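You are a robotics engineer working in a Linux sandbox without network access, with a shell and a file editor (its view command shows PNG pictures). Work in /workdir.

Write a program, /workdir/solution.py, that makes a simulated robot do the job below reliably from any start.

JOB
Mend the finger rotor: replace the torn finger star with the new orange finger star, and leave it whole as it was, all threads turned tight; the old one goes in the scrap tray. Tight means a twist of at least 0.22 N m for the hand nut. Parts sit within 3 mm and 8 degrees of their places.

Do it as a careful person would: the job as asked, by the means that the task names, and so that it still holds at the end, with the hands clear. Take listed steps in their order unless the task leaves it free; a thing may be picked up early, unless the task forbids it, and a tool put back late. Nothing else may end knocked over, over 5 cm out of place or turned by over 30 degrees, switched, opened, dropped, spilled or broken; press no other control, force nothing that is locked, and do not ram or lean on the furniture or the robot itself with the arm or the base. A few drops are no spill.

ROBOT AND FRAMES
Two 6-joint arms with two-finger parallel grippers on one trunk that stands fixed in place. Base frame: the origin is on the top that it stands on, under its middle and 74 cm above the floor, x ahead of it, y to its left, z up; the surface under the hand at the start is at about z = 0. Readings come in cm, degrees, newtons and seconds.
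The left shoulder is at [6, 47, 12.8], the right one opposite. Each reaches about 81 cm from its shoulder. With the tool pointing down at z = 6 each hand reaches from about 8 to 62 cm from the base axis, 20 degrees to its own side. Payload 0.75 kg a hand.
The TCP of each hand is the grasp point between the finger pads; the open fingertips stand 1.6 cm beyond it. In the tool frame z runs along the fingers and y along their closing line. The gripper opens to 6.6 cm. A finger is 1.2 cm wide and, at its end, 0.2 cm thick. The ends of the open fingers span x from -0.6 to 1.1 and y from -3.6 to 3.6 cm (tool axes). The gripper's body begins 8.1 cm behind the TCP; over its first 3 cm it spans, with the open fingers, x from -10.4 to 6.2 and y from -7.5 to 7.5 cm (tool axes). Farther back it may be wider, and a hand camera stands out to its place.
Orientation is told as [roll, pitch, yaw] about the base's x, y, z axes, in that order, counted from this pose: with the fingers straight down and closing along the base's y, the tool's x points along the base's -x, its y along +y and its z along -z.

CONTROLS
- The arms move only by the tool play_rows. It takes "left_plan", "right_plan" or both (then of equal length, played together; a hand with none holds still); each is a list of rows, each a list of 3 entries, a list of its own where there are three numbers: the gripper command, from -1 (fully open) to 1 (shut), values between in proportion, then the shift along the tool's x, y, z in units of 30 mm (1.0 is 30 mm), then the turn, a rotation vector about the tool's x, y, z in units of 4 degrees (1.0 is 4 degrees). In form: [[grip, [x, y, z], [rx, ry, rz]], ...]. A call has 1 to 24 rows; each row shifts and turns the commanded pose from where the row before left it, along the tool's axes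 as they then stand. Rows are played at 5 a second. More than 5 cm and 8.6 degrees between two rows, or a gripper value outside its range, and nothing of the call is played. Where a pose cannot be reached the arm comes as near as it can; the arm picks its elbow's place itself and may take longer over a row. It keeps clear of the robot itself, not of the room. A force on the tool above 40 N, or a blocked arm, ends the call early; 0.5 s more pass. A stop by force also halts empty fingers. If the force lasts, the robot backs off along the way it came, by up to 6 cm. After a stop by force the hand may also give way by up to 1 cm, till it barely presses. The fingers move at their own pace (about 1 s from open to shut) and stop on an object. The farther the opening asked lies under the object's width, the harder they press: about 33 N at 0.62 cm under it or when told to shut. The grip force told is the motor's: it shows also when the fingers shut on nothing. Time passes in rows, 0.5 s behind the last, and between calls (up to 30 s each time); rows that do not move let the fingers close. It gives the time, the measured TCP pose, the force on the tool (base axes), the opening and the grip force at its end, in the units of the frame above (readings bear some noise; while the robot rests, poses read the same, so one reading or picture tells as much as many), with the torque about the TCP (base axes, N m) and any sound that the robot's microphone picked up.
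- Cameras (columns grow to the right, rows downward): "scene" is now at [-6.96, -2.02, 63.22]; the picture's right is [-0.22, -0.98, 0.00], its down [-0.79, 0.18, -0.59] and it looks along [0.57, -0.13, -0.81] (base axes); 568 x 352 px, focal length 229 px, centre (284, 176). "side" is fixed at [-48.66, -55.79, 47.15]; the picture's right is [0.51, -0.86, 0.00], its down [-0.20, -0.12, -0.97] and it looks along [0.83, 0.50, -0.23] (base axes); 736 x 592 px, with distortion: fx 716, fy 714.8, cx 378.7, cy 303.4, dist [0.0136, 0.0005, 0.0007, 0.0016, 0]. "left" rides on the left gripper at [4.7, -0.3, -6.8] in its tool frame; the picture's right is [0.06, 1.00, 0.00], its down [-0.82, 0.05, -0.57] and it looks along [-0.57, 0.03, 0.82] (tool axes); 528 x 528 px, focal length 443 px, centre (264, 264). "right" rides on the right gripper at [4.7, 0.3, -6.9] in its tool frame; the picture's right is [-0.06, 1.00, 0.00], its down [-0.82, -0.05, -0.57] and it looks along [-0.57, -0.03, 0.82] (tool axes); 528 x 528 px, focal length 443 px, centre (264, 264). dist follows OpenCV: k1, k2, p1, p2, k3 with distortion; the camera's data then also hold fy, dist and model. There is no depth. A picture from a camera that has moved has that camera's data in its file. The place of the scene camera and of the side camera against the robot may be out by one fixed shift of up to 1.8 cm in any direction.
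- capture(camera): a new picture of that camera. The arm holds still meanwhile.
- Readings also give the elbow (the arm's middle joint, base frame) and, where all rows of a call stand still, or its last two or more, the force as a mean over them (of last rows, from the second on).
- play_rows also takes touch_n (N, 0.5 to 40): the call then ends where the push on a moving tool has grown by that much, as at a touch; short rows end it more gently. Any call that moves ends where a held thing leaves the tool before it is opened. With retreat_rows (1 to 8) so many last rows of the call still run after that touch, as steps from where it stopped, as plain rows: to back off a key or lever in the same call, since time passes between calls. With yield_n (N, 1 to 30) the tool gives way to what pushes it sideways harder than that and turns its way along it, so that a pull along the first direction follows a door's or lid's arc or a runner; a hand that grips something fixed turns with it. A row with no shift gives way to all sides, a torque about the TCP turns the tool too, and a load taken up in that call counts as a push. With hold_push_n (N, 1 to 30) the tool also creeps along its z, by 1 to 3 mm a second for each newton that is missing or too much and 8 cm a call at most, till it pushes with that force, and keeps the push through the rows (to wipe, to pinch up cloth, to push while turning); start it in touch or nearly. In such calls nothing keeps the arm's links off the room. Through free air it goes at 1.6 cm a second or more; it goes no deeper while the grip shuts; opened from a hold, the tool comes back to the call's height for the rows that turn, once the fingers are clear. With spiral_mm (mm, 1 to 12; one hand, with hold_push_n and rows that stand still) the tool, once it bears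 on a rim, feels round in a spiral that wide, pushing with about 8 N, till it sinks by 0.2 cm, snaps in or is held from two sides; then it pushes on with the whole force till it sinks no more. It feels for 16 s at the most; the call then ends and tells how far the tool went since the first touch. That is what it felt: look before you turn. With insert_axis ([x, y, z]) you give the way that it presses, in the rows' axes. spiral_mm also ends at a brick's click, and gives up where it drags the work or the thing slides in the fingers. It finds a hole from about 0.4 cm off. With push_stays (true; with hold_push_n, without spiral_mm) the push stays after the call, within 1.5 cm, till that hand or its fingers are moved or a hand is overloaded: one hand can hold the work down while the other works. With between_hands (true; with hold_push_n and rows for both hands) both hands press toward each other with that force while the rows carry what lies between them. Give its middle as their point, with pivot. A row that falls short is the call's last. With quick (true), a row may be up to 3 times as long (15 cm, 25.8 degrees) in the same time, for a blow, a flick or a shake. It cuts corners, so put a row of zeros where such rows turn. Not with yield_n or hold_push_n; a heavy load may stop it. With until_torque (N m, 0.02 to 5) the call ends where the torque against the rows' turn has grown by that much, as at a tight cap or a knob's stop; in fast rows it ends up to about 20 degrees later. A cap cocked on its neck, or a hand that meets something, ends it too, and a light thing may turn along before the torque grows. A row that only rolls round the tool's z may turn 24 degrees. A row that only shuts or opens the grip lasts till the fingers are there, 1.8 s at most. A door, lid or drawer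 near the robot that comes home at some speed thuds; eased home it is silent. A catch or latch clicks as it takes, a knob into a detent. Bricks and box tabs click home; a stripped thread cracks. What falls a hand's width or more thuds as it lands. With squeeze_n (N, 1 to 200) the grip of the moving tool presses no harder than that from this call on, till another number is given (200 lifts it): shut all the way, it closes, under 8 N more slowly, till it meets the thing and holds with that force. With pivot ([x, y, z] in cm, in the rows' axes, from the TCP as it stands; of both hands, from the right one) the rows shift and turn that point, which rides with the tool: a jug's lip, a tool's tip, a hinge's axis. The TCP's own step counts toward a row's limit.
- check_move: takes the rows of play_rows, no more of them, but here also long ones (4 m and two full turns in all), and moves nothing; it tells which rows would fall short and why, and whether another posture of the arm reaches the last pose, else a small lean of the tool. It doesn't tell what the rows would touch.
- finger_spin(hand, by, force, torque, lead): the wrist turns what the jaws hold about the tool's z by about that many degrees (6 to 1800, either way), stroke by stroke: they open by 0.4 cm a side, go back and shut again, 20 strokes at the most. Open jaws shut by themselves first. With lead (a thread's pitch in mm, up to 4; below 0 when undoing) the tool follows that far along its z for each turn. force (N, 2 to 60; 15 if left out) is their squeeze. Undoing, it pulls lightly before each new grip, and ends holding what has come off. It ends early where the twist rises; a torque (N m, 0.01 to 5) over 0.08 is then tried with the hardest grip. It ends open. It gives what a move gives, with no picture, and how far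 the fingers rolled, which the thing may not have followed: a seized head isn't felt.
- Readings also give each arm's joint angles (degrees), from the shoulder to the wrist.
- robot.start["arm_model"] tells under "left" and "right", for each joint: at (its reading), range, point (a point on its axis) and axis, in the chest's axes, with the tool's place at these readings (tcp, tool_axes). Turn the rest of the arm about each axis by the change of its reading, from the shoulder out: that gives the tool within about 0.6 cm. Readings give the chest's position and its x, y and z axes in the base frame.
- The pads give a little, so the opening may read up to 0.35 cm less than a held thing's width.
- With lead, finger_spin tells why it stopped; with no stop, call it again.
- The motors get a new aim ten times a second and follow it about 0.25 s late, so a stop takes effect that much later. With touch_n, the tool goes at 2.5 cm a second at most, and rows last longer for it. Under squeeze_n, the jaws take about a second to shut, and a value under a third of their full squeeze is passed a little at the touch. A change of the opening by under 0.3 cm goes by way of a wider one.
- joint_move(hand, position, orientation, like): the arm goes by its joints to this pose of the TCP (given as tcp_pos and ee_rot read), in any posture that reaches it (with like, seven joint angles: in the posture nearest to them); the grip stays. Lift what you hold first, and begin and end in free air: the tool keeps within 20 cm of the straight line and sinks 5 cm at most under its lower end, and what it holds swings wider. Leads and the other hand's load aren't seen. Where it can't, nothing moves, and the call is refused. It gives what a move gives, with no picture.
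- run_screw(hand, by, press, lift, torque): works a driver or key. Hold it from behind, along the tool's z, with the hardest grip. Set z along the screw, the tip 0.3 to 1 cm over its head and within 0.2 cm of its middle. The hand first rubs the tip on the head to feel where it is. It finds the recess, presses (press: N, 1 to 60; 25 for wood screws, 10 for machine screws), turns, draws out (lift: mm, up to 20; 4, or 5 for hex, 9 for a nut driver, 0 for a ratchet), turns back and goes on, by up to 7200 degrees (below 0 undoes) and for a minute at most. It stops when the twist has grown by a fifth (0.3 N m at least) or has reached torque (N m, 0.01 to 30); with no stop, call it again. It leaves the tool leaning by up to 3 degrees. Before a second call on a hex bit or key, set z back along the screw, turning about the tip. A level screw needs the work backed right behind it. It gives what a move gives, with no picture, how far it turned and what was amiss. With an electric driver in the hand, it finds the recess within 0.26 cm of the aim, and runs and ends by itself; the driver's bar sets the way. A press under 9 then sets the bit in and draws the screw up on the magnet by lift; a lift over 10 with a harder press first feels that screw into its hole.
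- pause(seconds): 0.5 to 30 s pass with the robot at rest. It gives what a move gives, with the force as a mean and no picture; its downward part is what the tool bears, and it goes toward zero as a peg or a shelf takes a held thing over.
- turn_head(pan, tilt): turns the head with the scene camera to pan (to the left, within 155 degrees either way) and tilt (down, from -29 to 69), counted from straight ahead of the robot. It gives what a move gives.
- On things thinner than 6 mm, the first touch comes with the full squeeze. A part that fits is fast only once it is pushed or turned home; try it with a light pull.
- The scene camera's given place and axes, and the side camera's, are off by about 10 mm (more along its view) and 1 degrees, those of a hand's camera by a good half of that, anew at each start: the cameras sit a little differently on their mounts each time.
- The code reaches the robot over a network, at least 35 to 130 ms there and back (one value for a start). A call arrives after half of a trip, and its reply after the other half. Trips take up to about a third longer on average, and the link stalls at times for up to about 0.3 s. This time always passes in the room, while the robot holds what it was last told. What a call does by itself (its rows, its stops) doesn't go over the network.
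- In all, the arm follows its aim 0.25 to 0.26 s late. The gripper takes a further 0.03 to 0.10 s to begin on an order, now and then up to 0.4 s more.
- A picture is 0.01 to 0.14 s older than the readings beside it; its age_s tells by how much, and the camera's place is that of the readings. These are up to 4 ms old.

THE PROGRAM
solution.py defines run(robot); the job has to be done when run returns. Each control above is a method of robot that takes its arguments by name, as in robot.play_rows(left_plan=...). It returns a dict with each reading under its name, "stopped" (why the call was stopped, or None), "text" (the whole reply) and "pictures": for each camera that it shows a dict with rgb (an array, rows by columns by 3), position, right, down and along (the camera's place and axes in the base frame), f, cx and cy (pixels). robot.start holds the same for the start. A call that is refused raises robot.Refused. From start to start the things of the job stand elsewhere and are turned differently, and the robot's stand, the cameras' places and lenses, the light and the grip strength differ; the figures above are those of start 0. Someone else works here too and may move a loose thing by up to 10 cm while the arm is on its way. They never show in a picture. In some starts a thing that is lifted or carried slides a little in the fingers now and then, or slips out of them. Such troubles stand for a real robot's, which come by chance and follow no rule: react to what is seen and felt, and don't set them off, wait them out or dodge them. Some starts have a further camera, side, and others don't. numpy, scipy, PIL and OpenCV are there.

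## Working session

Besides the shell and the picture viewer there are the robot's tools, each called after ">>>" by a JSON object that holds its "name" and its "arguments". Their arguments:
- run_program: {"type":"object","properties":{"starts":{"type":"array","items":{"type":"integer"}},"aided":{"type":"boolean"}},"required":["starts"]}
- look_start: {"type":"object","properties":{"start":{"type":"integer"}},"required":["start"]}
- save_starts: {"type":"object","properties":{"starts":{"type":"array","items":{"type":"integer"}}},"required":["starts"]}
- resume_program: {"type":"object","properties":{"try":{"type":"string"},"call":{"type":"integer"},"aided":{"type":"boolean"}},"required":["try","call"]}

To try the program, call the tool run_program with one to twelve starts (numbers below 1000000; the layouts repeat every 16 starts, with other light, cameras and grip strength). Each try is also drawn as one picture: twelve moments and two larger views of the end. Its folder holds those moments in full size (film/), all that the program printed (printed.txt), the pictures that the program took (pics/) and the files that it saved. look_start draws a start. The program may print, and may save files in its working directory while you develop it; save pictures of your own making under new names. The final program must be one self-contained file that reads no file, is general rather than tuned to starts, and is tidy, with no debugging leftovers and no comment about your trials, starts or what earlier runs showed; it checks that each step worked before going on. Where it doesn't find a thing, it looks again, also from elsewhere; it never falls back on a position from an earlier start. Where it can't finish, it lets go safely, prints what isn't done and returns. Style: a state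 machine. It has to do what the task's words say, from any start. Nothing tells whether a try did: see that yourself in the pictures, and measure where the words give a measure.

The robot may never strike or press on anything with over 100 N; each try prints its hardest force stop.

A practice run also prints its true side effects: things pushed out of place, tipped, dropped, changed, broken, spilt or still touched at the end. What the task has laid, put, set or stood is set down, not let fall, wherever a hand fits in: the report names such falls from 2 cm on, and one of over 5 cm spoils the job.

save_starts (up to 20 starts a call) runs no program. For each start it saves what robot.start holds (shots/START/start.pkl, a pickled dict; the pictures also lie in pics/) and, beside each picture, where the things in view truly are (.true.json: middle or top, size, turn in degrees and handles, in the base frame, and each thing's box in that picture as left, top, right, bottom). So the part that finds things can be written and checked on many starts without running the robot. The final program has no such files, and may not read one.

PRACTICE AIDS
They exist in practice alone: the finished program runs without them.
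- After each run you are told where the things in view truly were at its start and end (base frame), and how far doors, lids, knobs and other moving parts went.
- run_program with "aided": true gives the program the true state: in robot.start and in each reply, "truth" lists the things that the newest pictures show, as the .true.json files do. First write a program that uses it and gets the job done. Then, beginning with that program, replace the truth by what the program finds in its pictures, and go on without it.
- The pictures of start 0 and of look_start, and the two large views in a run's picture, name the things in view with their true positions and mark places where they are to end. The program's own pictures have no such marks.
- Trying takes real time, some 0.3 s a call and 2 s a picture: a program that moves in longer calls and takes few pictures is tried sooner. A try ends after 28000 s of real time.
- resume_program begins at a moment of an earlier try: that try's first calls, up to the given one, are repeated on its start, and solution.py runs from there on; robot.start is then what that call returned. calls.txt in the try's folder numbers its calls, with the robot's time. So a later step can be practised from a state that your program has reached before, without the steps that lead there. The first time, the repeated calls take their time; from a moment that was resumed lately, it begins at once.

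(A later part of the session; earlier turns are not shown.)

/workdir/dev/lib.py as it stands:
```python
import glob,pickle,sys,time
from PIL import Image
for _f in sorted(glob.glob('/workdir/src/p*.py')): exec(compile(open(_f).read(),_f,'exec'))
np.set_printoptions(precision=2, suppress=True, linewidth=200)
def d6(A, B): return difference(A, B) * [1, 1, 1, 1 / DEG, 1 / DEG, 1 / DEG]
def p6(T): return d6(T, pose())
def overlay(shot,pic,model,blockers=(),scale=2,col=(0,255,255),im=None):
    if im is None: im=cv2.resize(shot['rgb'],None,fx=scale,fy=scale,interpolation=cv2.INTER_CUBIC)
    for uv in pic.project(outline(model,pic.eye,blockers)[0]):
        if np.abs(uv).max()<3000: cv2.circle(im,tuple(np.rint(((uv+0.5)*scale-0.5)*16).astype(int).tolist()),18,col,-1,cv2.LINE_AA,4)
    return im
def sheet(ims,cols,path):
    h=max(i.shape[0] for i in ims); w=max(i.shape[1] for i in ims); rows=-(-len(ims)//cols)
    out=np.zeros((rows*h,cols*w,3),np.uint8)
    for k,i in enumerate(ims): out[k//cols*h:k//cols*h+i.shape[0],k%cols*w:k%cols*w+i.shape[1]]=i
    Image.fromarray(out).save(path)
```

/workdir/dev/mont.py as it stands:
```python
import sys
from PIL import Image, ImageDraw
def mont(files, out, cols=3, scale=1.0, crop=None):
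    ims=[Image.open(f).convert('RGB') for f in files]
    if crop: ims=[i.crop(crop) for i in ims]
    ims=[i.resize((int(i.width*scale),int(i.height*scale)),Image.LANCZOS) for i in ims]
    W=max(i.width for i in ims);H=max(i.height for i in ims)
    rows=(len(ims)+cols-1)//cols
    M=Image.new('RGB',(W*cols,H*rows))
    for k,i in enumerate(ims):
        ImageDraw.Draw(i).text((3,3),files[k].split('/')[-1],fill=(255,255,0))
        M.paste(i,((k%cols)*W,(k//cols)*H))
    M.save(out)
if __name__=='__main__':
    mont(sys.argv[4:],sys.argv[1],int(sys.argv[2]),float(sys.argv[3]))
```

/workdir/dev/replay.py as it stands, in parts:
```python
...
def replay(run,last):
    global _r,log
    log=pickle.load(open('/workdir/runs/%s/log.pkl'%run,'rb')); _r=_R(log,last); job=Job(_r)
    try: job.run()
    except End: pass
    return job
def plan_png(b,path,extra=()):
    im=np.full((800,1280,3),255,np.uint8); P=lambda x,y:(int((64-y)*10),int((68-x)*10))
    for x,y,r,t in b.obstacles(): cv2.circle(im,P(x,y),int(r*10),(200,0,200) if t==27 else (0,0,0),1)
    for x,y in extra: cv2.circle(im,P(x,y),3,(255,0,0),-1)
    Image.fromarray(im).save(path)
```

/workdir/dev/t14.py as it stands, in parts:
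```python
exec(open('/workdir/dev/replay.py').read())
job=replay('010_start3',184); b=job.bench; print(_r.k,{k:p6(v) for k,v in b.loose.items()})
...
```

View /workdir/runs/013_start1/film.png

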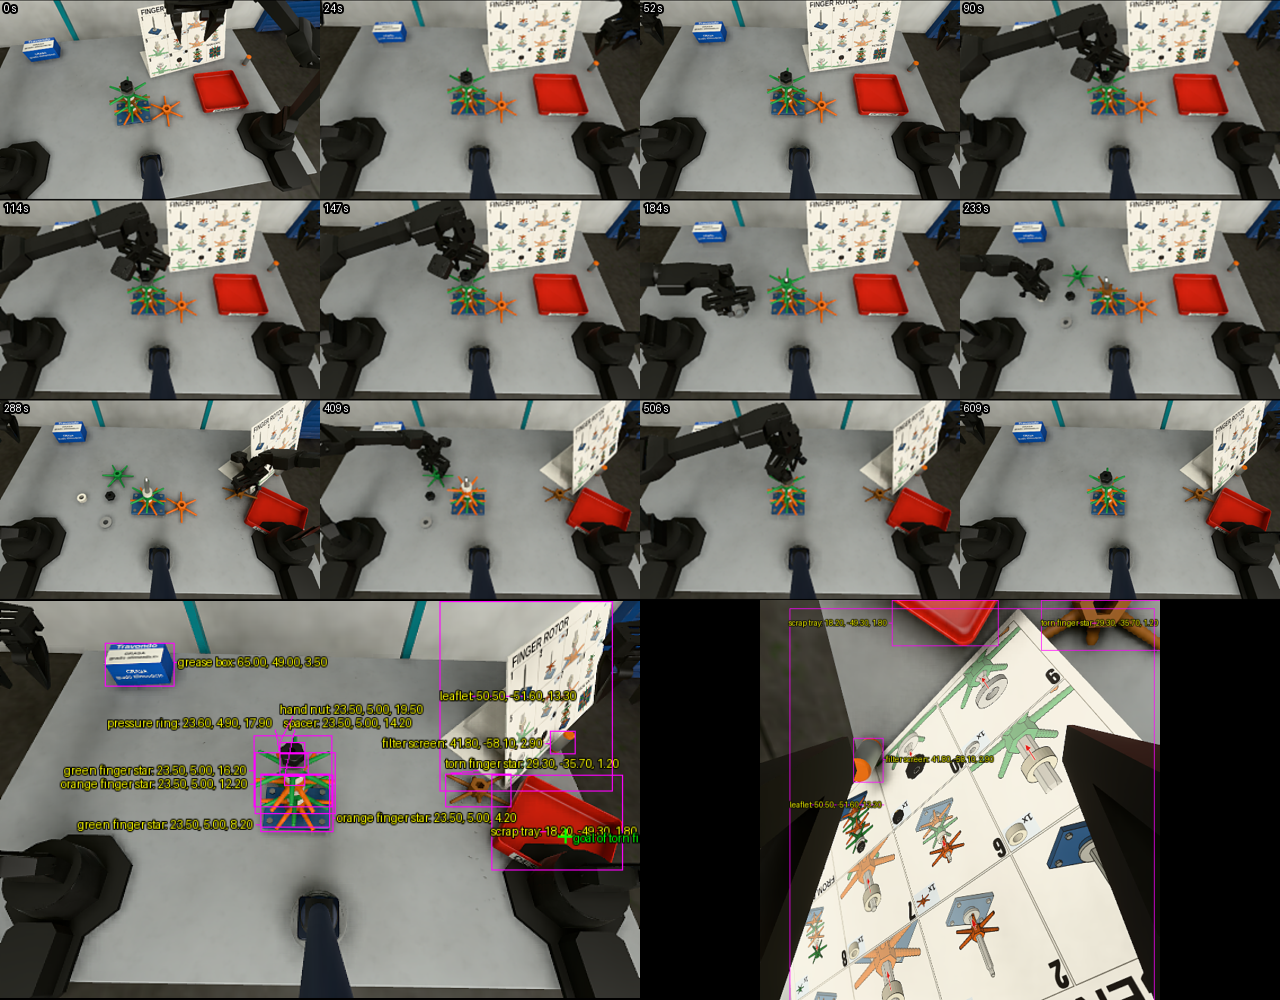

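```bash
cd /workdir; awk '/^\[15[0-9]\]|^\[16[0-9]\]|^\[17[0-9]\]|^\[18[0-9]\]/' runs/013_start1/notes.txt | grep '   \. ' | cut -c1-220; cat runs/013_start1/printed.txt | tail; ls runs/013_start1/pics | sed -n 1,200p | tr '\n' ' '
```

```text
[150]    .  l 2  t 256.5 [39.51, -0.5, 6.52] [-2.7, 0.7, 18.0] F [13.0, -18.6, 0.8] T [0.18, 0.16, -0.04] w 3.49 32.1  
[152]    .  l 4  t 258.1 [39.65, -0.76, 3.88] [-3.3, 0.7, 18.1] F [1.8, -0.5, 3.9] T [0.18, 0.13, -0.02] w 3.49 31.1  
[153]    .  l 4  t 259.5 [39.54, -0.63, 3.2] [-3.4, 0.6, 17.7] F [11.6, -18.2, 2.2] T [0.19, 0.12, 0.02] w 3.49 32.0  
[154]    .  l 1  t 260.9 [39.6, -0.53, 3.16] [-3.2, 0.4, 17.7] F [9.3, -12.8, 0.2] T [-0.01, 0.09, 0.01] w 5.59 0.0  
[155]    .  l 4  t 262.4 [39.48, -0.29, 8.05] [-2.4, 1.1, 18.2] F [-12.8, 17.0, -2.4] T [-0.2, -0.09, 0.0] w 5.59 0.1  
[157]    .  l 17  t 267.4 [30.61, 47.09, 28.58] [-1.6, -3.0, 2.5] F [1.6, -1.4, -5.7] T [0.06, -0.24, 0.03] w 5.59 0.1  
[158]    .  r 1  t 268.4 [31.07, -47.27, 28.1] [-2.2, -1.8, 0.0] F [2.7, 0.4, 3.9] T [0.02, 0.18, 0.02] w 5.6 0.0  
[159]    .  r 18  t 272.7 [39.76, 0.01, 7.93] [-2.2, -0.7, 74.8] F [-10.8, -17.0, -3.5] T [0.16, -0.08, 0.0] w 5.6 0.1  
[161]    .  r 4  t 274.7 [39.53, 1.0, 5.71] [-2.7, -1.5, 75.4] F [2.7, 2.4, 4.2] T [-0.1, 0.16, 0.04] w 5.6 0.1  
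[163]    .  r 4  t 276.7 [39.37, 0.69, 2.78] [-2.7, -0.9, 76.0] F [8.8, 14.2, 5.6] T [-0.29, 0.11, -0.07] w 5.6 0.2  
[164]    .  r 2  t 277.7 [39.48, 0.78, 2.89] [-2.9, -1.3, 76.0] F [-4.2, -5.9, -2.4] T [-0.08, 0.16, -0.02] w 5.6 0.0  
[165]    .  r 1  t 279.0 [39.64, 0.99, 3.28] [-3.2, -1.9, 76.0] F [1.4, 2.3, -0.3] T [-0.01, 0.1, 0.0] w 3.49 32.3  
[166]    .  r 5  t 280.6 [39.45, 0.76, 6.73] [-2.8, -1.1, 75.5] F [-4.2, -5.7, -4.4] T [0.09, -0.13, 0.0] w 3.49 31.7  
[168]    .  r 14  t 284.2 [29.84, -34.45, 8.15] [-2.2, -3.9, 34.7] F [9.1, 7.3, -2.0] T [0.08, -0.02, 0.38] w 3.49 32.2  
[169]    .  r 2  t 285.3 [29.71, -34.62, 7.78] [-2.0, -3.0, 33.5] F [2.2, 3.6, 6.5] T [0.27, -0.53, 0.42] w 3.51 31.5  
[171]    .  r 5  t 287.0 [29.66, -34.82, 4.37] [-2.6, -1.8, 29.3] F [-2.9, -0.6, 36.9] T [-0.2, 0.69, 0.09] w 3.49 32.1  
[172]    .  r 4  t 288.1 [29.76, -34.78, 4.42] [-2.6, -2.3, 29.4] F [-0.5, -0.3, 6.3] T [-0.19, 0.08, -0.03] w 3.49 32.1 STOP stopped in row 3 (right hand): the force on the tool passed its limit at 46 N (the readings ar
[176]    .  r 6  t 290.3 [30.01, -34.72, 9.62] [-3.0, -3.3, 29.5] F [2.8, 0.2, -8.5] T [0.16, -0.18, 0.14] w 3.49 31.6  ['stops so far: 1, the hardest at 46 N']
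[178]    .  r 3  t 291.8 [29.43, -34.58, 8.46] [-2.9, -18.3, 31.8] F [8.8, 4.9, -1.7] T [0.02, 0.15, 0.06] w 3.49 32.6  ['stops so far: 1, the hardest at 46 N']
[180]    .  r 6  t 293.9 [29.36, -34.7, 4.7] [-2.7, -19.4, 32.5] F [-2.3, 0.6, 22.5] T [-0.35, 0.54, 0.0] w 3.51 32.3  ['stops so far: 1, the hardest at 46 N']
[181]    .  r 4  t 295.3 [29.48, -34.63, 4.63] [-2.2, -20.1, 32.2] F [-7.0, -2.1, 35.0] T [-0.61, 0.63, 0.06] w 3.5 32.9  ['stops so far: 1, the hardest at 46 N']
[182]    .  r 4  t 296.8 [28.86, -34.9, 3.25] [-1.7, -17.3, 31.4] F [-0.7, -0.8, 8.8] T [0.21, -0.49, -0.12] w 3.49 31.5  ['stops so far: 1, the hardest at 46 N']
[183]    .  r 1  t 298.0 [28.56, -34.89, 3.02] [-1.7, -16.2, 32.1] F [-0.9, 2.8, 12.6] T [-0.29, 0.08, -0.06] w 5.53 0.0  ['stops so far: 1, the hardest at 46 N']
[184]    .  r 4  t 299.4 [28.75, -35.29, 8.15] [-2.5, -16.1, 31.6] F [0.3, 0.4, -6.9] T [0.12, -0.14, -0.04] w 5.59 0.1  ['stops so far: 1, the hardest at 46 N']
[186]    .  r 9  t 302.5 [30.95, -47.35, 27.74] [-3.1, -1.0, 0.2] F [-5.3, 0.9, -6.6] T [-0.04, -0.18, 0.0] w 5.59 0.0  ['stops so far: 1, the hardest at 46 N']
[187]    .  l 1  t 303.3 [30.55, 47.14, 28.96] [-1.7, -3.6, 2.6] F [-0.4, 0.0, -0.6] T [-0.01, -0.07, 0.0] w 5.59 0.0  ['stops so far: 1, the hardest at 46 N']
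[188]    .  l 24  t 308.9 [21.51, -9.95, 11.12] [-3.5, -14.6, -28.6] F [-3.8, 16.1, -2.5] T [0.13, 0.07, 0.03] w 5.59 0.0  ['stops so far: 1, the hardest at 46 N']
[189]    .  l 1  t 309.7 [21.5, -10.04, 11.09] [-3.5, -14.7, -28.7] F [-3.3, 15.1, -2.1] T [0.09, 0.09, 0.04] w 5.59 0.1  ['stops so far: 1, the hardest at 46 N']
scrap: the right arm was stopped in row 3 (right hand): the force on the tool passed its limit at 46 N (the readings are from after the stop); the commanded pose is now the measured one
000_left.json 000_left.png 000_right.json 000_right.png 000_scene.json 000_scene.png 000_side.json 000_side.png 002_scene.json 002_scene.png 006_right.json 006_right.png 008_right.json 008_right.png 011_right.json 011_right.png 013_right.json 013_right.png 018_left.json 018_left.png 021_left.json 021_left.png 023_left.json 023_left.png 027_left.json 027_left.png 030_left.json 030_left.png 032_scene.json 032_scene.png 037_left.json 037_left.png 103_left.json 103_left.png 106_left.json 106_left.png 112_left.json 112_left.png 117_left.json 117_left.png 122_left.json 122_left.png 126_left.json 126_left.png 131_left.json 131_left.png 136_left.json 136_left.png 141_left.json 141_left.png 145_left.json 145_left.png 149_left.json 149_left.png 152_left.json 152_left.png 158_left.json 158_left.png 161_left.json 161_left.png 168_left.json 168_left.png 171_left.json 171_left.png 176_left.json 176_left.png 180_left.json 180_left.png 186_left.json 186_left.png 190_right.json 190_right.png 193_right.json 193_right.png 198_right.json 198_right.png 201_right.json 201_right.png 204_left.json 204_left.png 205_right.json 205_right.png 206_scene.json 206_scene.png 208_right.json 208_right.png 210_right.json 210_right.png 216_right.json 216_right.png 223_left.json 223_left.png 225_left.json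 225_left.png 231_left.json 231_left.png 236_left.json 236_left.png 242_left.json 242_left.png 245_left.json 245_left.png 248_left.json 248_left.png 252_left.json 252_left.png 255_left.json 255_left.png 267_left.json 267_left.png 270_left.json 270_left.png 272_left.json 272_left.png 278_left.json 278_left.png 282_left.json 282_left.png 291_left.json 291_left.png 294_left.json 294_left.png 296_left.json 296_left.png 301_left.json 301_left.png 305_left.json 305_left.png 316_left.json 316_left.png 321_left.json 321_left.png 323_left.json 323_left.png 327_left.json 327_left.png 331_left.json 331_left.png 340_left.json 340_left.png 344_left.json 344_left.png 346_left.json 346_left.png 350_left.json 350_left.png 354_left.json 354_left.png 420_left.json 420_left.png 
```

```bash
cd /workdir; cat dev/replay.py; python3 dev/mont.py v/a.png 3 1.0 runs/013_start1/pics/032_scene.png runs/013_start1/pics/206_scene.png runs/013_start1/pics/000_side.png runs/013_start1/pics/190_right.png runs/013_start1/pics/198_right.png runs/013_start1/pics/201_right.png; python3 - <<'E'
import json,glob
for s in range(16):
    f=glob.glob(f'shots/{s}/pics/*scene.true.json')
    if not f: print(s,'none'); continue
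    d=json.load(open(f[0]))
    d=d if isinstance(d,list) else d.get('things',d)
    for t in d:
        if t['name'] in('leaflet',): print(s,{k:v for k,v in t.items() if k not in('name',)})
E
```

```text
"""exec this, then job=replay('010_start3',184): runs the present source on the logged replies up to that call."""
exec(open('/workdir/dev/lib.py').read())
class End(BaseException): pass
def dbg(*a):
    if VERBOSE: print('[%d]'%_r.k,*a)
def tr(n): return ''
VERBOSE=False
class _R:
    class Refused(Exception): pass
    def __init__(s,log,last): s.log,s.k,s.last,s.start=log,0,last,log[0][2]
    def __getattr__(s,n):
        def f(**kw):
            if s.k>=s.last: raise End
            if s.log[s.k+1][0]!=n: print('differs at',s.k+1,n,s.log[s.k+1][0]); raise End
            s.k+=1; return s.log[s.k][2]
        return f
def replay(run,last):
    global _r,log
    log=pickle.load(open('/workdir/runs/%s/log.pkl'%run,'rb')); _r=_R(log,last); job=Job(_r)
    try: job.run()
    except End: pass
    return job
def plan_png(b,path,extra=()):
    im=np.full((800,1280,3),255,np.uint8); P=lambda x,y:(int((64-y)*10),int((68-x)*10))
    for x,y,r,t in b.obstacles(): cv2.circle(im,P(x,y),int(r*10),(200,0,200) if t==27 else (0,0,0),1)
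    for x,y in extra: cv2.circle(im,P(x,y),3,(255,0,0),-1)
    Image.fromarray(im).save(path)
0 {'centre': [60.2, -30.1, 13.3], 'size': [42.0, 19.3, 26.5], 'yaw': -98.0, 'tilt': 0, 'foot_top_z': [0.0, 26.5], 'box': [255, 53, 382, 148]}
1 {'centre': [55.2, -23.3, 13.3], 'size': [42.0, 19.3, 26.5], 'yaw': -78.0, 'tilt': 0, 'foot_top_z': [0.0, 26.5], 'box': [243, 6, 402, 137]}
2 {'centre': [52.8, -22.4, 13.3], 'size': [42.0, 19.3, 26.5], 'yaw': -89.0, 'tilt': 0, 'foot_top_z': [0.0, 26.5], 'box': [143, 18, 306, 160]}
3 {'centre': [63.1, -33.2, 13.3], 'size': [42.0, 19.3, 26.5], 'yaw': -89.0, 'tilt': 0, 'foot_top_z': [0.0, 26.5], 'box': [133, 14, 293, 146]}
4 {'centre': [54.9, -21.0, 13.3], 'size': [42.0, 19.3, 26.5], 'yaw': -101.0, 'tilt': 0, 'foot_top_z': [0.0, 26.5], 'box': [248, 0, 428, 102]}
5 {'centre': [56.8, -22.7, 13.3], 'size': [42.0, 19.3, 26.5], 'yaw': -75.0, 'tilt': 0, 'foot_top_z': [0.0, 26.5], 'box': [232, 34, 379, 162]}
6 {'centre': [59.0, -10.8, 13.3], 'size': [42.0, 19.3, 26.5], 'yaw': -90.0, 'tilt': 0, 'foot_top_z': [0.0, 26.5], 'box': [242, 0, 381, 95]}
7 {'centre': [54.6, -28.9, 13.3], 'size': [42.0, 19.3, 26.5], 'yaw': -90.0, 'tilt': 0, 'foot_top_z': [0.0, 26.5], 'box': [235, 51, 358, 161]}
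8 {'centre': [54.3, -13.7, 13.3], 'size': [42.0, 19.3, 26.5], 'yaw': -88.0, 'tilt': 0, 'foot_top_z': [0.0, 26.5], 'box': [223, 43, 380, 163]}
9 {'centre': [57.3, -23.0, 13.3], 'size': [42.0, 19.3, 26.5], 'yaw': -94.0, 'tilt': 0, 'foot_top_z': [0.0, 26.5], 'box': [190, 62, 323, 162]}
10 {'centre': [61.0, -30.5, 13.3], 'size': [42.0, 19.3, 26.5], 'yaw': -88.0, 'tilt': 0, 'foot_top_z': [0.0, 26.5], 'box': [195, 0, 354, 137]}
11 {'centre': [60.6, -20.6, 13.3], 'size': [42.0, 19.3, 26.5], 'yaw': -97.0, 'tilt': 0, 'foot_top_z': [0.0, 26.5], 'box': [171, 0, 315, 93]}
12 {'centre': [55.1, -22.3, 13.3], 'size': [42.0, 19.3, 26.5], 'yaw': -91.0, 'tilt': 0, 'foot_top_z': [0.0, 26.5], 'box': [193, 65, 333, 172]}
14 {'centre': [56.1, -29.3, 13.3], 'size': [42.0, 19.3, 26.5], 'yaw': -82.0, 'tilt': 0, 'foot_top_z': [0.0, 26.5], 'box': [186, 28, 328, 158]}
15 {'centre': [59.1, -14.4, 13.3], 'size': [42.0, 19.3, 26.5], 'yaw': -93.0, 'tilt': 0, 'foot_top_z': [0.0, 26.5], 'box': [116, 66, 272, 183]}
```

View /workdir/v/a.png

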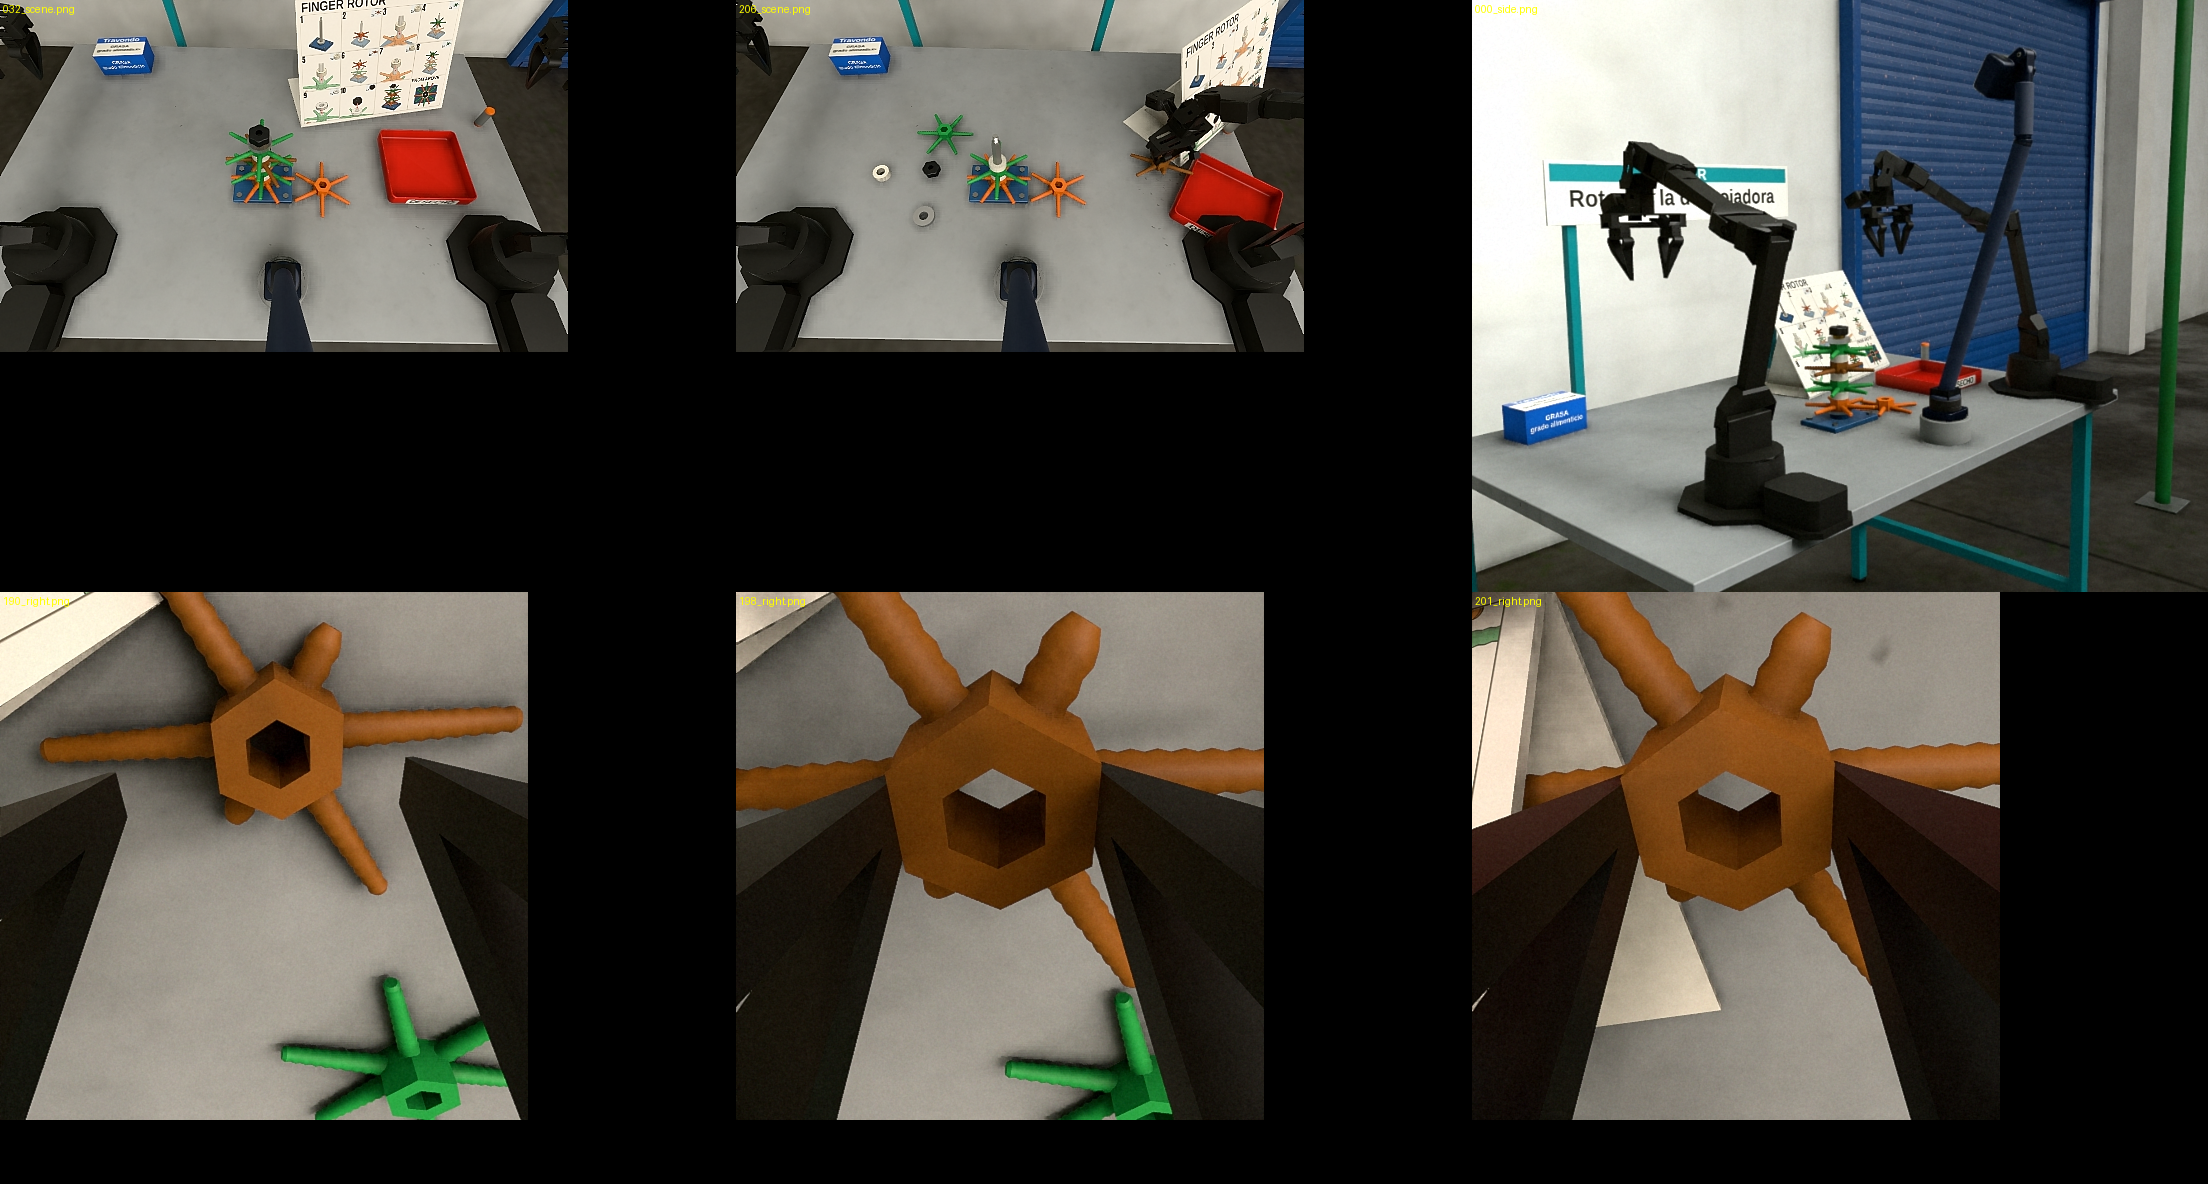

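```bash
cd /workdir; cat > dev/t15.py <<'E'
exec(open('/workdir/dev/replay.py').read())
job=replay('013_start1',149)
plan_png(job.bench,'/workdir/v/b.png',[(41.4,-4.8),(50.1,-45.8)])
E
python3 dev/t15.py; cat dev/lib.py; for s in 5 7 9 10 11; do echo "== $s"; grep -v '   \. ' runs/013_start$s/notes.txt | grep -B3 -A12 'TROUBLE\|STATE search' | cut -c1-200 | head -70; done 2>/dev/null | head -230
```

```text
import glob,pickle,sys,time
from PIL import Image
for _f in sorted(glob.glob('/workdir/src/p*.py')): exec(compile(open(_f).read(),_f,'exec'))
np.set_printoptions(precision=2, suppress=True, linewidth=200)
def d6(A, B): return difference(A, B) * [1, 1, 1, 1 / DEG, 1 / DEG, 1 / DEG]
def p6(T): return d6(T, pose())
def overlay(shot,pic,model,blockers=(),scale=2,col=(0,255,255),im=None):
    if im is None: im=cv2.resize(shot['rgb'],None,fx=scale,fy=scale,interpolation=cv2.INTER_CUBIC)
    for uv in pic.project(outline(model,pic.eye,blockers)[0]):
        if np.abs(uv).max()<3000: cv2.circle(im,tuple(np.rint(((uv+0.5)*scale-0.5)*16).astype(int).tolist()),18,col,-1,cv2.LINE_AA,4)
    return im
def sheet(ims,cols,path):
    h=max(i.shape[0] for i in ims); w=max(i.shape[1] for i in ims); rows=-(-len(ims)//cols)
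    out=np.zeros((rows*h,cols*w,3),np.uint8)
    for k,i in enumerate(ims): out[k//cols*h:k//cols*h+i.shape[0],k%cols*w:k%cols*w+i.shape[1]]=i
    Image.fromarray(out).save(path)
== 5
[331] offered [  -0.04    0.05   20.16    0.54   -0.61 -179.63]
[333] nut at [  -0.1     0.22   19.86   -0.12   -0.69 -179.44]
[334] nut at [   0.23    0.26   19.86    1.69   -1.01 -104.71]
[335] TROUBLE the hand nut has not taken its thread
[336] [([23.6, 5.4, 21.2], 165.0, 1)]
[337] [([23.6, 5.4, 21.2], 165.0, 1)]
[338] [([23.6, 5.4, 21.2], 165.0, 1)]
[338] STATE recover hand nut left
[340] in hand hand nut q 0.70 66 [-0.    0.    0.01  0.12  0.2   0.07] tilt 1.5 [([23.6, 5.5, 22.5], 165.0, 2)]
[340] STATE deliver hand nut left
[340] STATE screw_on hand nut left
[344] in hand hand nut q 0.70 66 [-0.   -0.   -0.   -0.08  0.16  0.03] tilt 0.5 [([23.4, 4.9, 22.1], 90.0, 2)]
[344] rotor q 0.78 159 [ 0.    0.03 -0.02 -0.08 -0.17  0.42]
[345] offered [  -0.02   -0.04   20.25    0.7    -0.12 -179.81]
[347] nut at [   0.03    0.01   19.51   -0.16   -0.36 -179.74]
[348] nut at [   0.01    0.02   19.29    1.69   -0.03 -105.24]
== 7
== 9
[183] grip left rated -2.0 lean 15
[188] on table new star ['0.97/177', '0.97/177'] [33.27 -6.16  0.    0.15  0.04 38.75] [([33.5, -6.4, 1.2], -112.0, 0)]
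[190] on table new star ['0.92/166', '0.92/166', '0.22/45'] [33.25 -6.16  0.01  0.2   0.03 38.66] [([33.5, -6.4, 1.2], -112.0, 0)]
[200] TROUBLE the new star is not in the jaws
[201] [([34.3, -7.3, 1.2], -111.0, 1)]
[202] [([34.3, -7.3, 1.2], -111.0, 0)]
[203] [([34.3, -7.3, 1.2], -111.0, 0)]
[203] STATE recover new star left
[205] STATE choose new star left
[205] STATE search new star left
[210] on table new star ['0.99/242', '0.99/242', '0.11/25'] [34.21 -7.06  0.09 -0.09  0.07 39.63] [([34.3, -7.3, 1.2], -111.0, 0)]
[210] STATE choose new star right
[210] STATE pick_up new star right
[210] grip right rated 2.3 lean 0
[213] on table new star ['0.99/217', '0.99/217', '0.08/17'] [34.27 -7.1   0.13 -0.05  0.22 39.53] [([34.3, -7.3, 1.2], -111.0, 0)]
[215] on table new star ['0.94/188', '0.93/188', '0.07/12'] [34.29 -7.1   0.16 -0.1   0.2  39.52] [([34.3, -7.3, 1.2], -111.0, 0)]
[222] in hand new star q 0.86 119 [ 0.18  0.12 -0.02  0.15 -0.16 -0.12] tilt 0.5 [([34.6, -7.3, 4.7], -111.0, 1)]
[222] STATE deliver new star right
[222] STATE hand_over new star right
[226] in hand new star q 0.87 122 [-0.   -0.   -0.01 -0.02  0.04 -0.01] tilt 0.1 [([11.9, -10.1, 5.4], -105.0, 0)]
[231] on table new star ['0.98/212', '0.98/212', '0.00/0'] [ 11.84 -10.1    0.    -0.14   0.25  44.94] [([11.9, -10.1, 1.2], -106.0, 0)]
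[231] STATE choose new star right
--
[325] grip left rated 2.0 lean 0
[329] on table hand nut ['0.89/84', '0.91/86'] [ 27.07  22.01  -0.01   0.04  -0.01 -15.53] [([27.6, 21.8, 1.2], 14.0, 0)]
[331] on table hand nut ['0.87/82', '0.87/82'] [ 27.05  21.97  -0.02   0.07  -0.08 -15.8 ] [([27.6, 21.8, 1.2], 14.0, 0)]
[334] TROUBLE the left arm was stopped in row 5 (left hand): the held thing left the tool; the commanded pose is now the measured one
[335] [([27.1, 20.6, 1.2], 14.0, 0)]
[336] [([27.1, 20.6, 1.2], 14.0, 0)]
[337] [([27.1, 20.6, 1.2], 14.0, 0)]
[337] STATE recover hand nut left
[339] STATE choose hand nut left
[339] STATE search hand nut left
[343] on table hand nut ['0.89/84', '0.89/84', '0.00/0'] [26.58 20.78 -0.02 -0.06  0.16 42.86] [([27.1, 20.6, 1.2], 14.0, 0)]
[343] STATE choose hand nut left
[343] STATE pick_up hand nut left
[343] grip left rated -0.8 lean 0
[347] on table hand nut ['0.88/83', '0.89/84'] [ 26.56  20.77  -0.03   0.05  -0.   -15.46] [([27.1, 20.6, 1.2], 14.0, 0)]
[349] on table hand nut ['0.87/82', '0.87/82'] [ 26.54  20.75  -0.02   0.04  -0.03 -15.29] [([27.1, 20.6, 1.2], 14.0, 0)]
[354] in hand hand nut q 0.76 71 [-0.02 -0.06  0.01 -0.01 -0.11 -0.29] tilt 0.3 [([27.0, 20.5, 5.2], 13.0, 0)]
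[354] STATE deliver hand nut left
[354] STATE screw_on hand nut left
[358] in hand hand nut q 0.67 63 [ 0.01  0.02 -0.01  0.28 -0.01  0.05] tilt 0.7 [([23.6, 4.8, 22.0], 90.0, 0)]
[358] rotor q 0.77 262 [ 0.02  0.06 -0.01 -0.12  0.2  -0.16]
[359] offered [-0.06 -0.02 20.34  0.16  0.39 59.69]
== 10
[254] grip left rated 2.5 lean 0
[258] on table pressure ring ['0.97/88', '0.97/88', '0.09/7'] [13.92 22.97 -0.03 -0.09 -0.17 44.8 ] [([14.4, 23.0, 0.5], -53.0, 0)]
[260] on table pressure ring ['0.95/86', '0.96/87'] [13.94 22.96 -0.03  0.04 -0.01 -0.18] [([14.4, 23.0, 0.5], -53.0, 0)]
[264] TROUBLE the left arm was stopped in row 5 (left hand): the held thing left the tool; the commanded pose is now the measured one
[265] [([15.5, 22.7, 0.5], -88.0, 0)]
[266] [([15.5, 22.7, 0.5], -88.0, 0)]
[267] [([15.5, 22.7, 0.5], -88.0, 0)]
[267] STATE recover pressure ring left
[269] STATE choose pressure ring left
[269] STATE search pressure ring left
[273] on table pressure ring ['0.93/90', '0.93/90', '0.09/4'] [14.97 22.66 -0.04  0.15  0.06 -0.12] [([15.5, 22.7, 0.5], -88.0, 0)]
[273] STATE choose pressure ring left
[273] STATE pick_up pressure ring left
[273] grip left rated 2.4 lean 0
[276] on table pressure ring ['0.96/87', '0.96/87'] [14.99 22.68 -0.03  0.04  0.1  -0.26] [([15.5, 22.7, 0.5], -88.0, 0)]
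[278] on table pressure ring ['0.98/89', '0.98/89'] [15.   22.67 -0.01  0.01  0.05 -0.2 ] [([15.5, 22.7, 0.5], -88.0, 0)]
[287] in hand pressure ring q 0.97 77 [-0.21 -0.09  0.02  0.23  0.13 -0.01] tilt 0.7 [([15.3, 22.7, 4.7], -85.0, 1)]
[287] STATE deliver pressure ring left
[287] STATE mount pressure ring left
[291] in hand pressure ring q 0.96 76 [ 0.    0.02 -0.01  0.24  0.17  0.04] tilt 0.7 [([23.6, 4.9, 21.4], -24.0, 0)]
[291] rotor q 0.85 212 [-0.04  0.01  0.    0.03 -0.09  0.04]
[294] offered [-0.04  0.04 20.41 -0.12 -0.36 60.01]
== 11
[256] in hand green star q 0.86 113 [-0.   -0.   -0.01  0.01 -0.03  0.02] tilt 0.2 [([23.5, 4.8, 22.5], -90.0, 0)]
[256] rotor q 0.86 218 [-0.    0.04  0.   -0.11  0.07  0.02]
[258] offered [-0.05 -0.03 20.48 -0.37 -0.14 59.69]
[259] TROUBLE the green star catches on the shaft
[260] [([23.8, 4.9, 21.0], -90.0, 1)]
[261] [([23.8, 4.9, 21.0], -90.0, 1)]
[262] [([23.8, 4.9, 21.0], -90.0, 1)]
[262] STATE recover green star left
[264] in hand green star q 0.83 109 [ 0.    0.   -0.    0.02 -0.04 -0.01] tilt 0.6 [([23.7, 4.9, 22.4], -90.0, 1)]
[264] STATE deliver green star left
[264] STATE mount green star left
[267] in hand green star q 0.82 108 [-0.   -0.   -0.   -0.05  0.06  0.02] tilt 0.3 [([23.4, 4.9, 22.5], -90.0, 0)]
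[267] rotor q 0.87 218 [ 0.02  0.04 -0.   -0.12  0.03 -0.03]
[269] offered [-0.02  0.02 20.22  0.25  0.22 59.65]
[277] on shaft green star q 0.92 180 [ 0.04  0.02 14.98  0.1   0.17  0.07]
[277] STATE choose green star left
--
[321] offered [  0.03  -0.02  20.35   0.56   0.35 120.01]
[323] nut at [  0.02  -0.22  19.79  -0.66   0.25 119.86]
[324] nut at [  -0.22   -0.42   19.8    -0.76   -0.49 -167.14]
[325] TROUBLE the hand nut has not taken its thread
[326] [([23.4, 4.6, 21.3], 163.0, 2)]
[327] [([23.4, 4.6, 21.3], 163.0, 2)]
[328] [([23.4, 4.6, 21.3], 163.0, 2)]
[328] STATE recover hand nut left
[330] in hand hand nut q 0.71 67 [ 0.   -0.01  0.02 -0.6  -0.11  0.38] tilt 1.0 [([23.4, 4.6, 23.1], 163.0, 1)]
[330] STATE deliver hand nut left
[330] STATE screw_on hand nut left
[334] in hand hand nut q 0.66 61 [ 0.   -0.01 -0.05 -0.51 -0.13  4.26] tilt 0.5 [([23.5, 4.9, 22.3], 95.0, 1)]
[334] rotor q 0.78 273 [ 0.04  0.07 -0.02 -0.17  0.09 -0.02]
[337] offered [ -0.07   0.02  20.31   0.34   0.47 119.82]
[339] nut at [ -0.05   0.03  19.45   0.24   0.21 120.08]
[340] nut at [  -0.06    0.04   19.24    0.1     1.66 -162.51]
```

View /workdir/v/b.png

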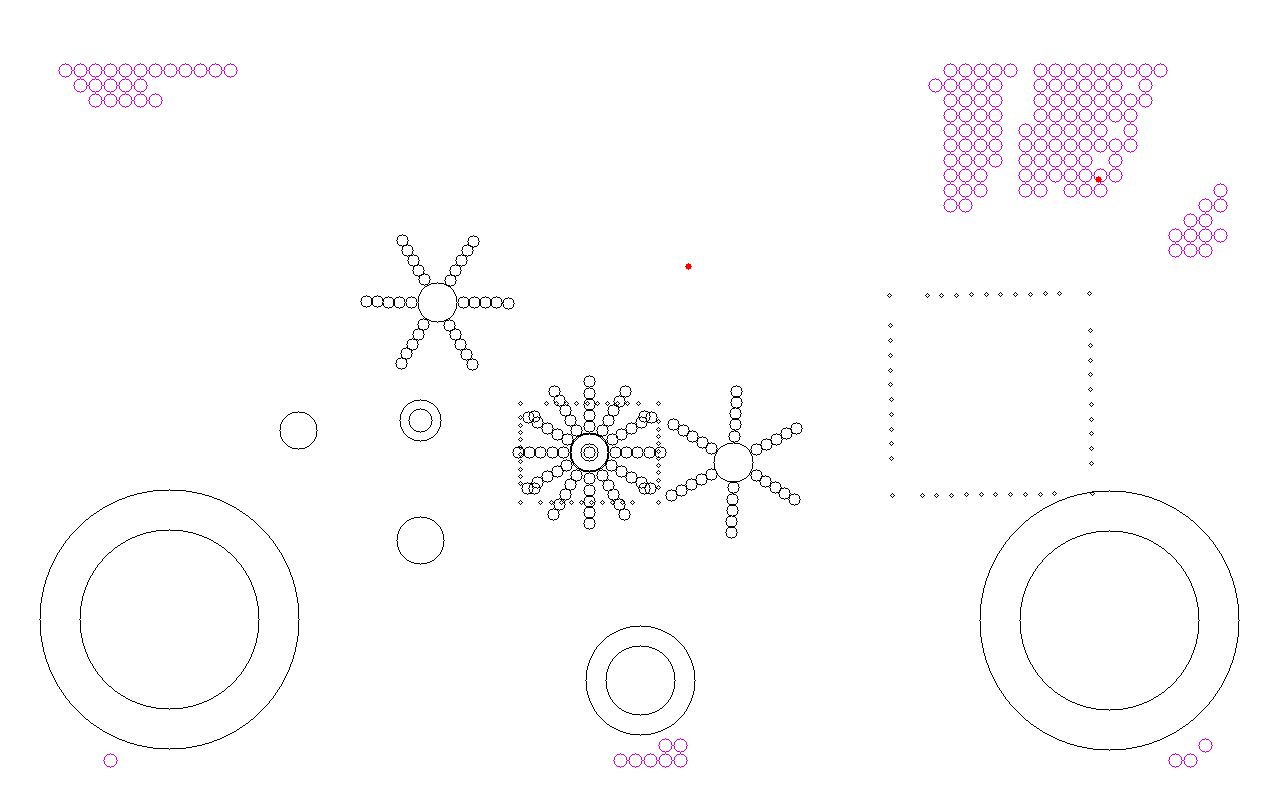

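```bash
cd /workdir; cat dev/t13.py; python3 dev/t13.py 013_start11 255 260; python3 dev/t13.py 013_start11 318 324;  python3 dev/t13.py 013_start5 328 334; grep -h 'wound up' runs/013_start*/notes.txt | tr '\n' ';'; for s in 0 1 3 4 5 6 7 8 9 10 11; do grep -v '   \. ' runs/013_start$s/notes.txt | grep 'map \|on table new' | head -2 | cut -c1-170; done
```

```text
exec(open('/workdir/dev/lib.py').read())
log=pickle.load(open('runs/%s/log.pkl'%sys.argv[1],'rb'))
class R: pass
r=R(); r.start=log[0][2]; A=Arm(r,'left')
cmd=None
for i in range(int(sys.argv[2]),int(sys.argv[3])+1):
    n,kw,rep=log[i]
    if 'left_tcp_pos' not in rep: continue
    A.note(rep); T,J=A.chain.forward(A.q)
    F,Tq=np.array(rep['left_ft_force']),np.array(rep['left_ft_torque'])
    at_wrist = J[:3, :3] + np.cross(J[3:, :3].T, -20 * T[:3, 2]).T
    tq=np.r_[F @ at_wrist / 100, Tq @ J[3:, 3:]]
    dq=-tq/A.STIFFNESS
    if cmd is None: cmd=A.chain.forward(A.q+dq-A.SAG)[0]; qc=A.q+dq-A.SAG
    else:
        for row in kw.get('left_plan',[]):
            cmd=cmd@pose(np.array(row[1])*3,turn(np.array(row[2])*4*DEG)); qc=A.chain.solve(cmd,qc)
    print(i,len(kw.get('left_plan',[])),'z %.2f'%T[2,3],'q',A.q/DEG,'felt',dq/DEG,'tracked',(qc+A.SAG-A.q)/DEG)
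255 2 z 24.22 q [ 66.96  21.51  57.62   0.59 101.66   5.46] felt [-0.14 -1.59 -0.61 -0.17 -0.22  0.24] tracked [-0.14 -1.59 -0.61 -0.17 -0.22  0.24]
257 3 z 23.34 q [66.8  20.46 60.95  0.32 98.81  4.73] felt [-0.31 -1.46  0.34 -0.33 -0.32  0.07] tracked [-0.06 -1.28 -0.34  0.05  0.33  0.29]
258 2 z 23.38 q [67.11 20.51 60.8   0.25 99.22  4.83] felt [ 0.23 -1.55 -0.23 -0.21  0.3   0.01] tracked [ 0.09 -1.32 -0.2   0.12  0.28  0.19]
259 4 z 22.74 q [66.58 20.44 62.15  0.61 97.41  4.94] felt [ 0.17 -1.02  0.4   0.18 -0.28 -0.6 ] tracked [ 0.16 -1.62  1.35  0.17 -0.79  0.74]
318 2 z 23.89 q [ 66.6   20.15  60.38   1.47  99.21 124.31] felt [ 0.27  0.63 -0.07 -0.12 -0.3  -0.21] tracked [ 0.27  0.63 -0.07 -0.12 -0.3  -0.21]
320 3 z 22.64 q [ 66.32  19.97  63.07   1.66  97.17 124.29] felt [-0.11 -1.56  0.33  0.2  -0.32  0.02] tracked [ 0.19 -1.49  0.68  0.13 -0.51  0.07]
321 2 z 22.80 q [ 66.4   19.92  62.84   1.61  97.73 124.28] felt [ 0.24 -1.38 -0.61 -0.01  0.3   0.14] tracked [ 0.38 -1.44 -0.17  0.18  0.13  0.09]
322 6 z 22.28 q [ 66.63  19.15  65.01   1.2   95.39 124.33] felt [ 0.05 -0.97  0.48 -0.22 -0.29  0.54] tracked [ 0.22 -1.24  0.92  0.19 -0.28  0.35]
323 3 z 22.26 q [ 66.68  19.58  64.39   1.15  95.85 124.37] felt [ 0.06  3.93  0.66 -0.26  0.09  0.09] tracked [ 0.17  1.13  1.14  0.13 -0.64  0.  ]
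324 23 z 22.27 q [  66.95   19.54   64.44    1.33   95.56 -162.33] felt [-0.54  2.97  0.8   0.07  0.17 -0.39] tracked [-0.09  1.15  1.12 -0.1  -0.38 -0.66]
328 2 z 22.51 q [ 67.95  21.09  61.6   -2.41  99.76 123.89] felt [-0.03 -1.53  0.28 -0.18 -0.39  0.37] tracked [-0.03 -1.53  0.28 -0.18 -0.39  0.37]
329 2 z 22.47 q [ 67.72  21.11  61.63  -2.36  99.08 123.96] felt [-0.13  0.3   0.38  0.18 -0.39  0.09] tracked [-0.12  0.33  0.22 -0.22 -0.34  0.28]
330 2 z 22.36 q [ 67.57  21.14  61.79  -1.83  99.13 123.9 ] felt [-0.15  0.02  0.21  0.27  0.26 -0.65] tracked [ 0.03  0.4   0.06 -0.22  0.17  0.34]
331 2 z 22.35 q [ 67.83  21.14  61.83  -2.41  99.49 123.98] felt [ 0.31 -0.4   0.01 -0.25  0.37  0.17] tracked [ 0.1  -0.23  0.01 -0.22  0.09  0.26]
332 5 z 22.06 q [ 67.69  20.66  63.13  -2.06  98.66 123.63] felt [-0.3   3.47  1.35  0.02 -0.19 -0.13] tracked [-0.13  1.08  0.53 -0.11 -0.53 -0.02]
333 3 z 22.06 q [ 67.69  20.66  63.13  -2.06  98.66 123.63] felt [ 0.24  4.97  2.02 -0.11 -0.18 -0.28] tracked [-0.06  1.93  0.43 -0.01 -0.23  0.31]
334 23 z 22.06 q [  67.39   20.71   63.05   -2.22   98.5  -161.95] felt [ 0.63  4.03  1.16 -0.39  0.4  -0.56] tracked [ 0.25  1.89  0.5   0.11 -0.08 -0.73]
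[361] wound up to 0.45 counted 18.40;[373] wound up to 0.49 counted 18.40;[374] wound up to 0.49 counted 18.40;[393] wound up to 0.63 counted 18.40;[400] wound up to 0.65 counted 18.40;[380] wound up to 0.64 counted 18.40;[400] wound up to 0.75 counted 18.40;[371] wound up to 0.65 counted 18.40;[387] wound up to 0.68 counted 18.40;[364] wound up to 0.62 counted 18.40;[420] wound up to 0.47 counted 18.40;[26] map [ 29.55 -35.07  -0.01   0.01   0.     1.23] [33. -9.  0.  0.  0. 52.] [([32.9, -9.0, 1.2], -157.0, 0)]
[180] on table new star ['0.99/216', '0.99/217', '0.09/20'] [33.   -8.89 -0.03  0.27  0.37 53.47] [([32.9, -9.0, 1.2], -157.0, 0)]
[26] map [ 28.54 -35.1   -0.01   0.01   0.     0.7 ] [21.8 -9.4  0.   0.   0.  28. ] [([22.6, -9.3, 1.2], 58.0, 0)]
[191] on table new star ['0.99/195', '0.99/195', '0.08/18'] [21.76 -9.29  0.07  0.12  0.18 27.83] [([22.6, -9.3, 1.2], 58.0, 0)]
[23] map [ 29.27 -39.89  -0.01   0.01   0.     0.3 ] [35.  -6.8  0.   0.   0.  40. ] [([35.0, -6.8, 1.2], 69.0, 0)]
[183] on table new star ['1.00/223', '1.00/223', '0.11/21'] [35.2  -6.57  0.1  -0.07  0.29 38.94] [([35.0, -6.8, 1.2], 69.0, 0)]
[26] map [ 30.03 -34.96  -0.01   0.01   0.    -0.99] [ 15.8 -12.    0.    0.    0.   12. ] [([15.7, -12.2, 1.2], 160.0, 0)]
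[194] on table new star ['0.98/178', '0.98/178'] [ 16.05 -11.91  -0.01   0.24   0.06  10.46] [([15.7, -12.2, 1.2], 160.0, 0)]
[26] map [ 29.6  -35.29  -0.01   0.01   0.     0.87] [ 21.2 -10.4   0.    0.    0.   48. ] [([20.9, -10.4, 1.2], 76.0, 0)]
[197] on table new star ['0.98/173', '0.98/173', '0.00/0'] [ 21.4  -10.37   0.09   0.26   0.11  46.17] [([20.9, -10.4, 1.2], 76.0, 0)]
[26] map [ 29.74 -34.77  -0.01   0.01   0.     0.19] [ 37.2 -11.8   0.    0.    0.   20. ] [([36.5, -12.2, 1.2], -130.0, 0)]
[182] on table new star ['1.00/216', '1.00/216', '0.08/17'] [ 37.05 -11.62   0.08   0.05   0.11  20.91] [([36.5, -12.2, 1.2], -130.0, 0)]
[26] map [ 29.02 -35.45  -0.01   0.01   0.     0.35] [30.8 -9.   0.   0.   0.  48. ] [([30.8, -8.8, 1.2], -40.0, 0)]
[192] on table new star ['0.99/195', '0.00/0', '0.99/195'] [30.78 -9.15  0.11 -0.15 -0.14 49.35] [([30.8, -8.8, 1.2], -40.0, 0)]
[26] map [ 29.67 -35.39  -0.01   0.01   0.     0.27] [ 23.6 -10.6   0.    0.    0.   56. ] [([23.2, -10.4, 1.2], 147.0, 0)]
[181] on table new star ['0.99/213', '0.99/213', '0.09/21'] [ 23.63 -10.52   0.01   0.23   0.21  57.09] [([23.2, -10.4, 1.2], 147.0, 0)]
[26] map [ 28.85 -35.09  -0.01   0.01   0.01   0.14] [33.2 -6.2  0.   0.   0.  40. ] [([33.5, -6.4, 1.2], -112.0, 0)]
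[188] on table new star ['0.97/177', '0.97/177'] [33.27 -6.16  0.    0.15  0.04 38.75] [([33.5, -6.4, 1.2], -112.0, 0)]
[26] map [ 28.77 -35.22  -0.01   0.01   0.     0.91] [36.8  1.   0.   0.   0.  16. ] [([37.2, 1.2, 1.2], -134.0, 0)]
[187] on table new star ['0.99/209', '0.99/209', '0.13/23'] [36.84  1.2   0.13 -0.17  0.11 15.53] [([37.2, 1.2, 1.2], -134.0, 0)]
[26] map [ 29.31 -35.46  -0.01   0.01   0.    -0.28] [ 34.6 -14.2   0.    0.    0.   44. ] [([34.2, -14.0, 1.2], -166.0, 0)]
[176] on table new star ['1.00/208', '1.00/208', '0.14/24'] [ 34.55 -14.04   0.01  -0.06   0.25  43.73] [([34.2, -14.0, 1.2], -166.0, 0)]
```

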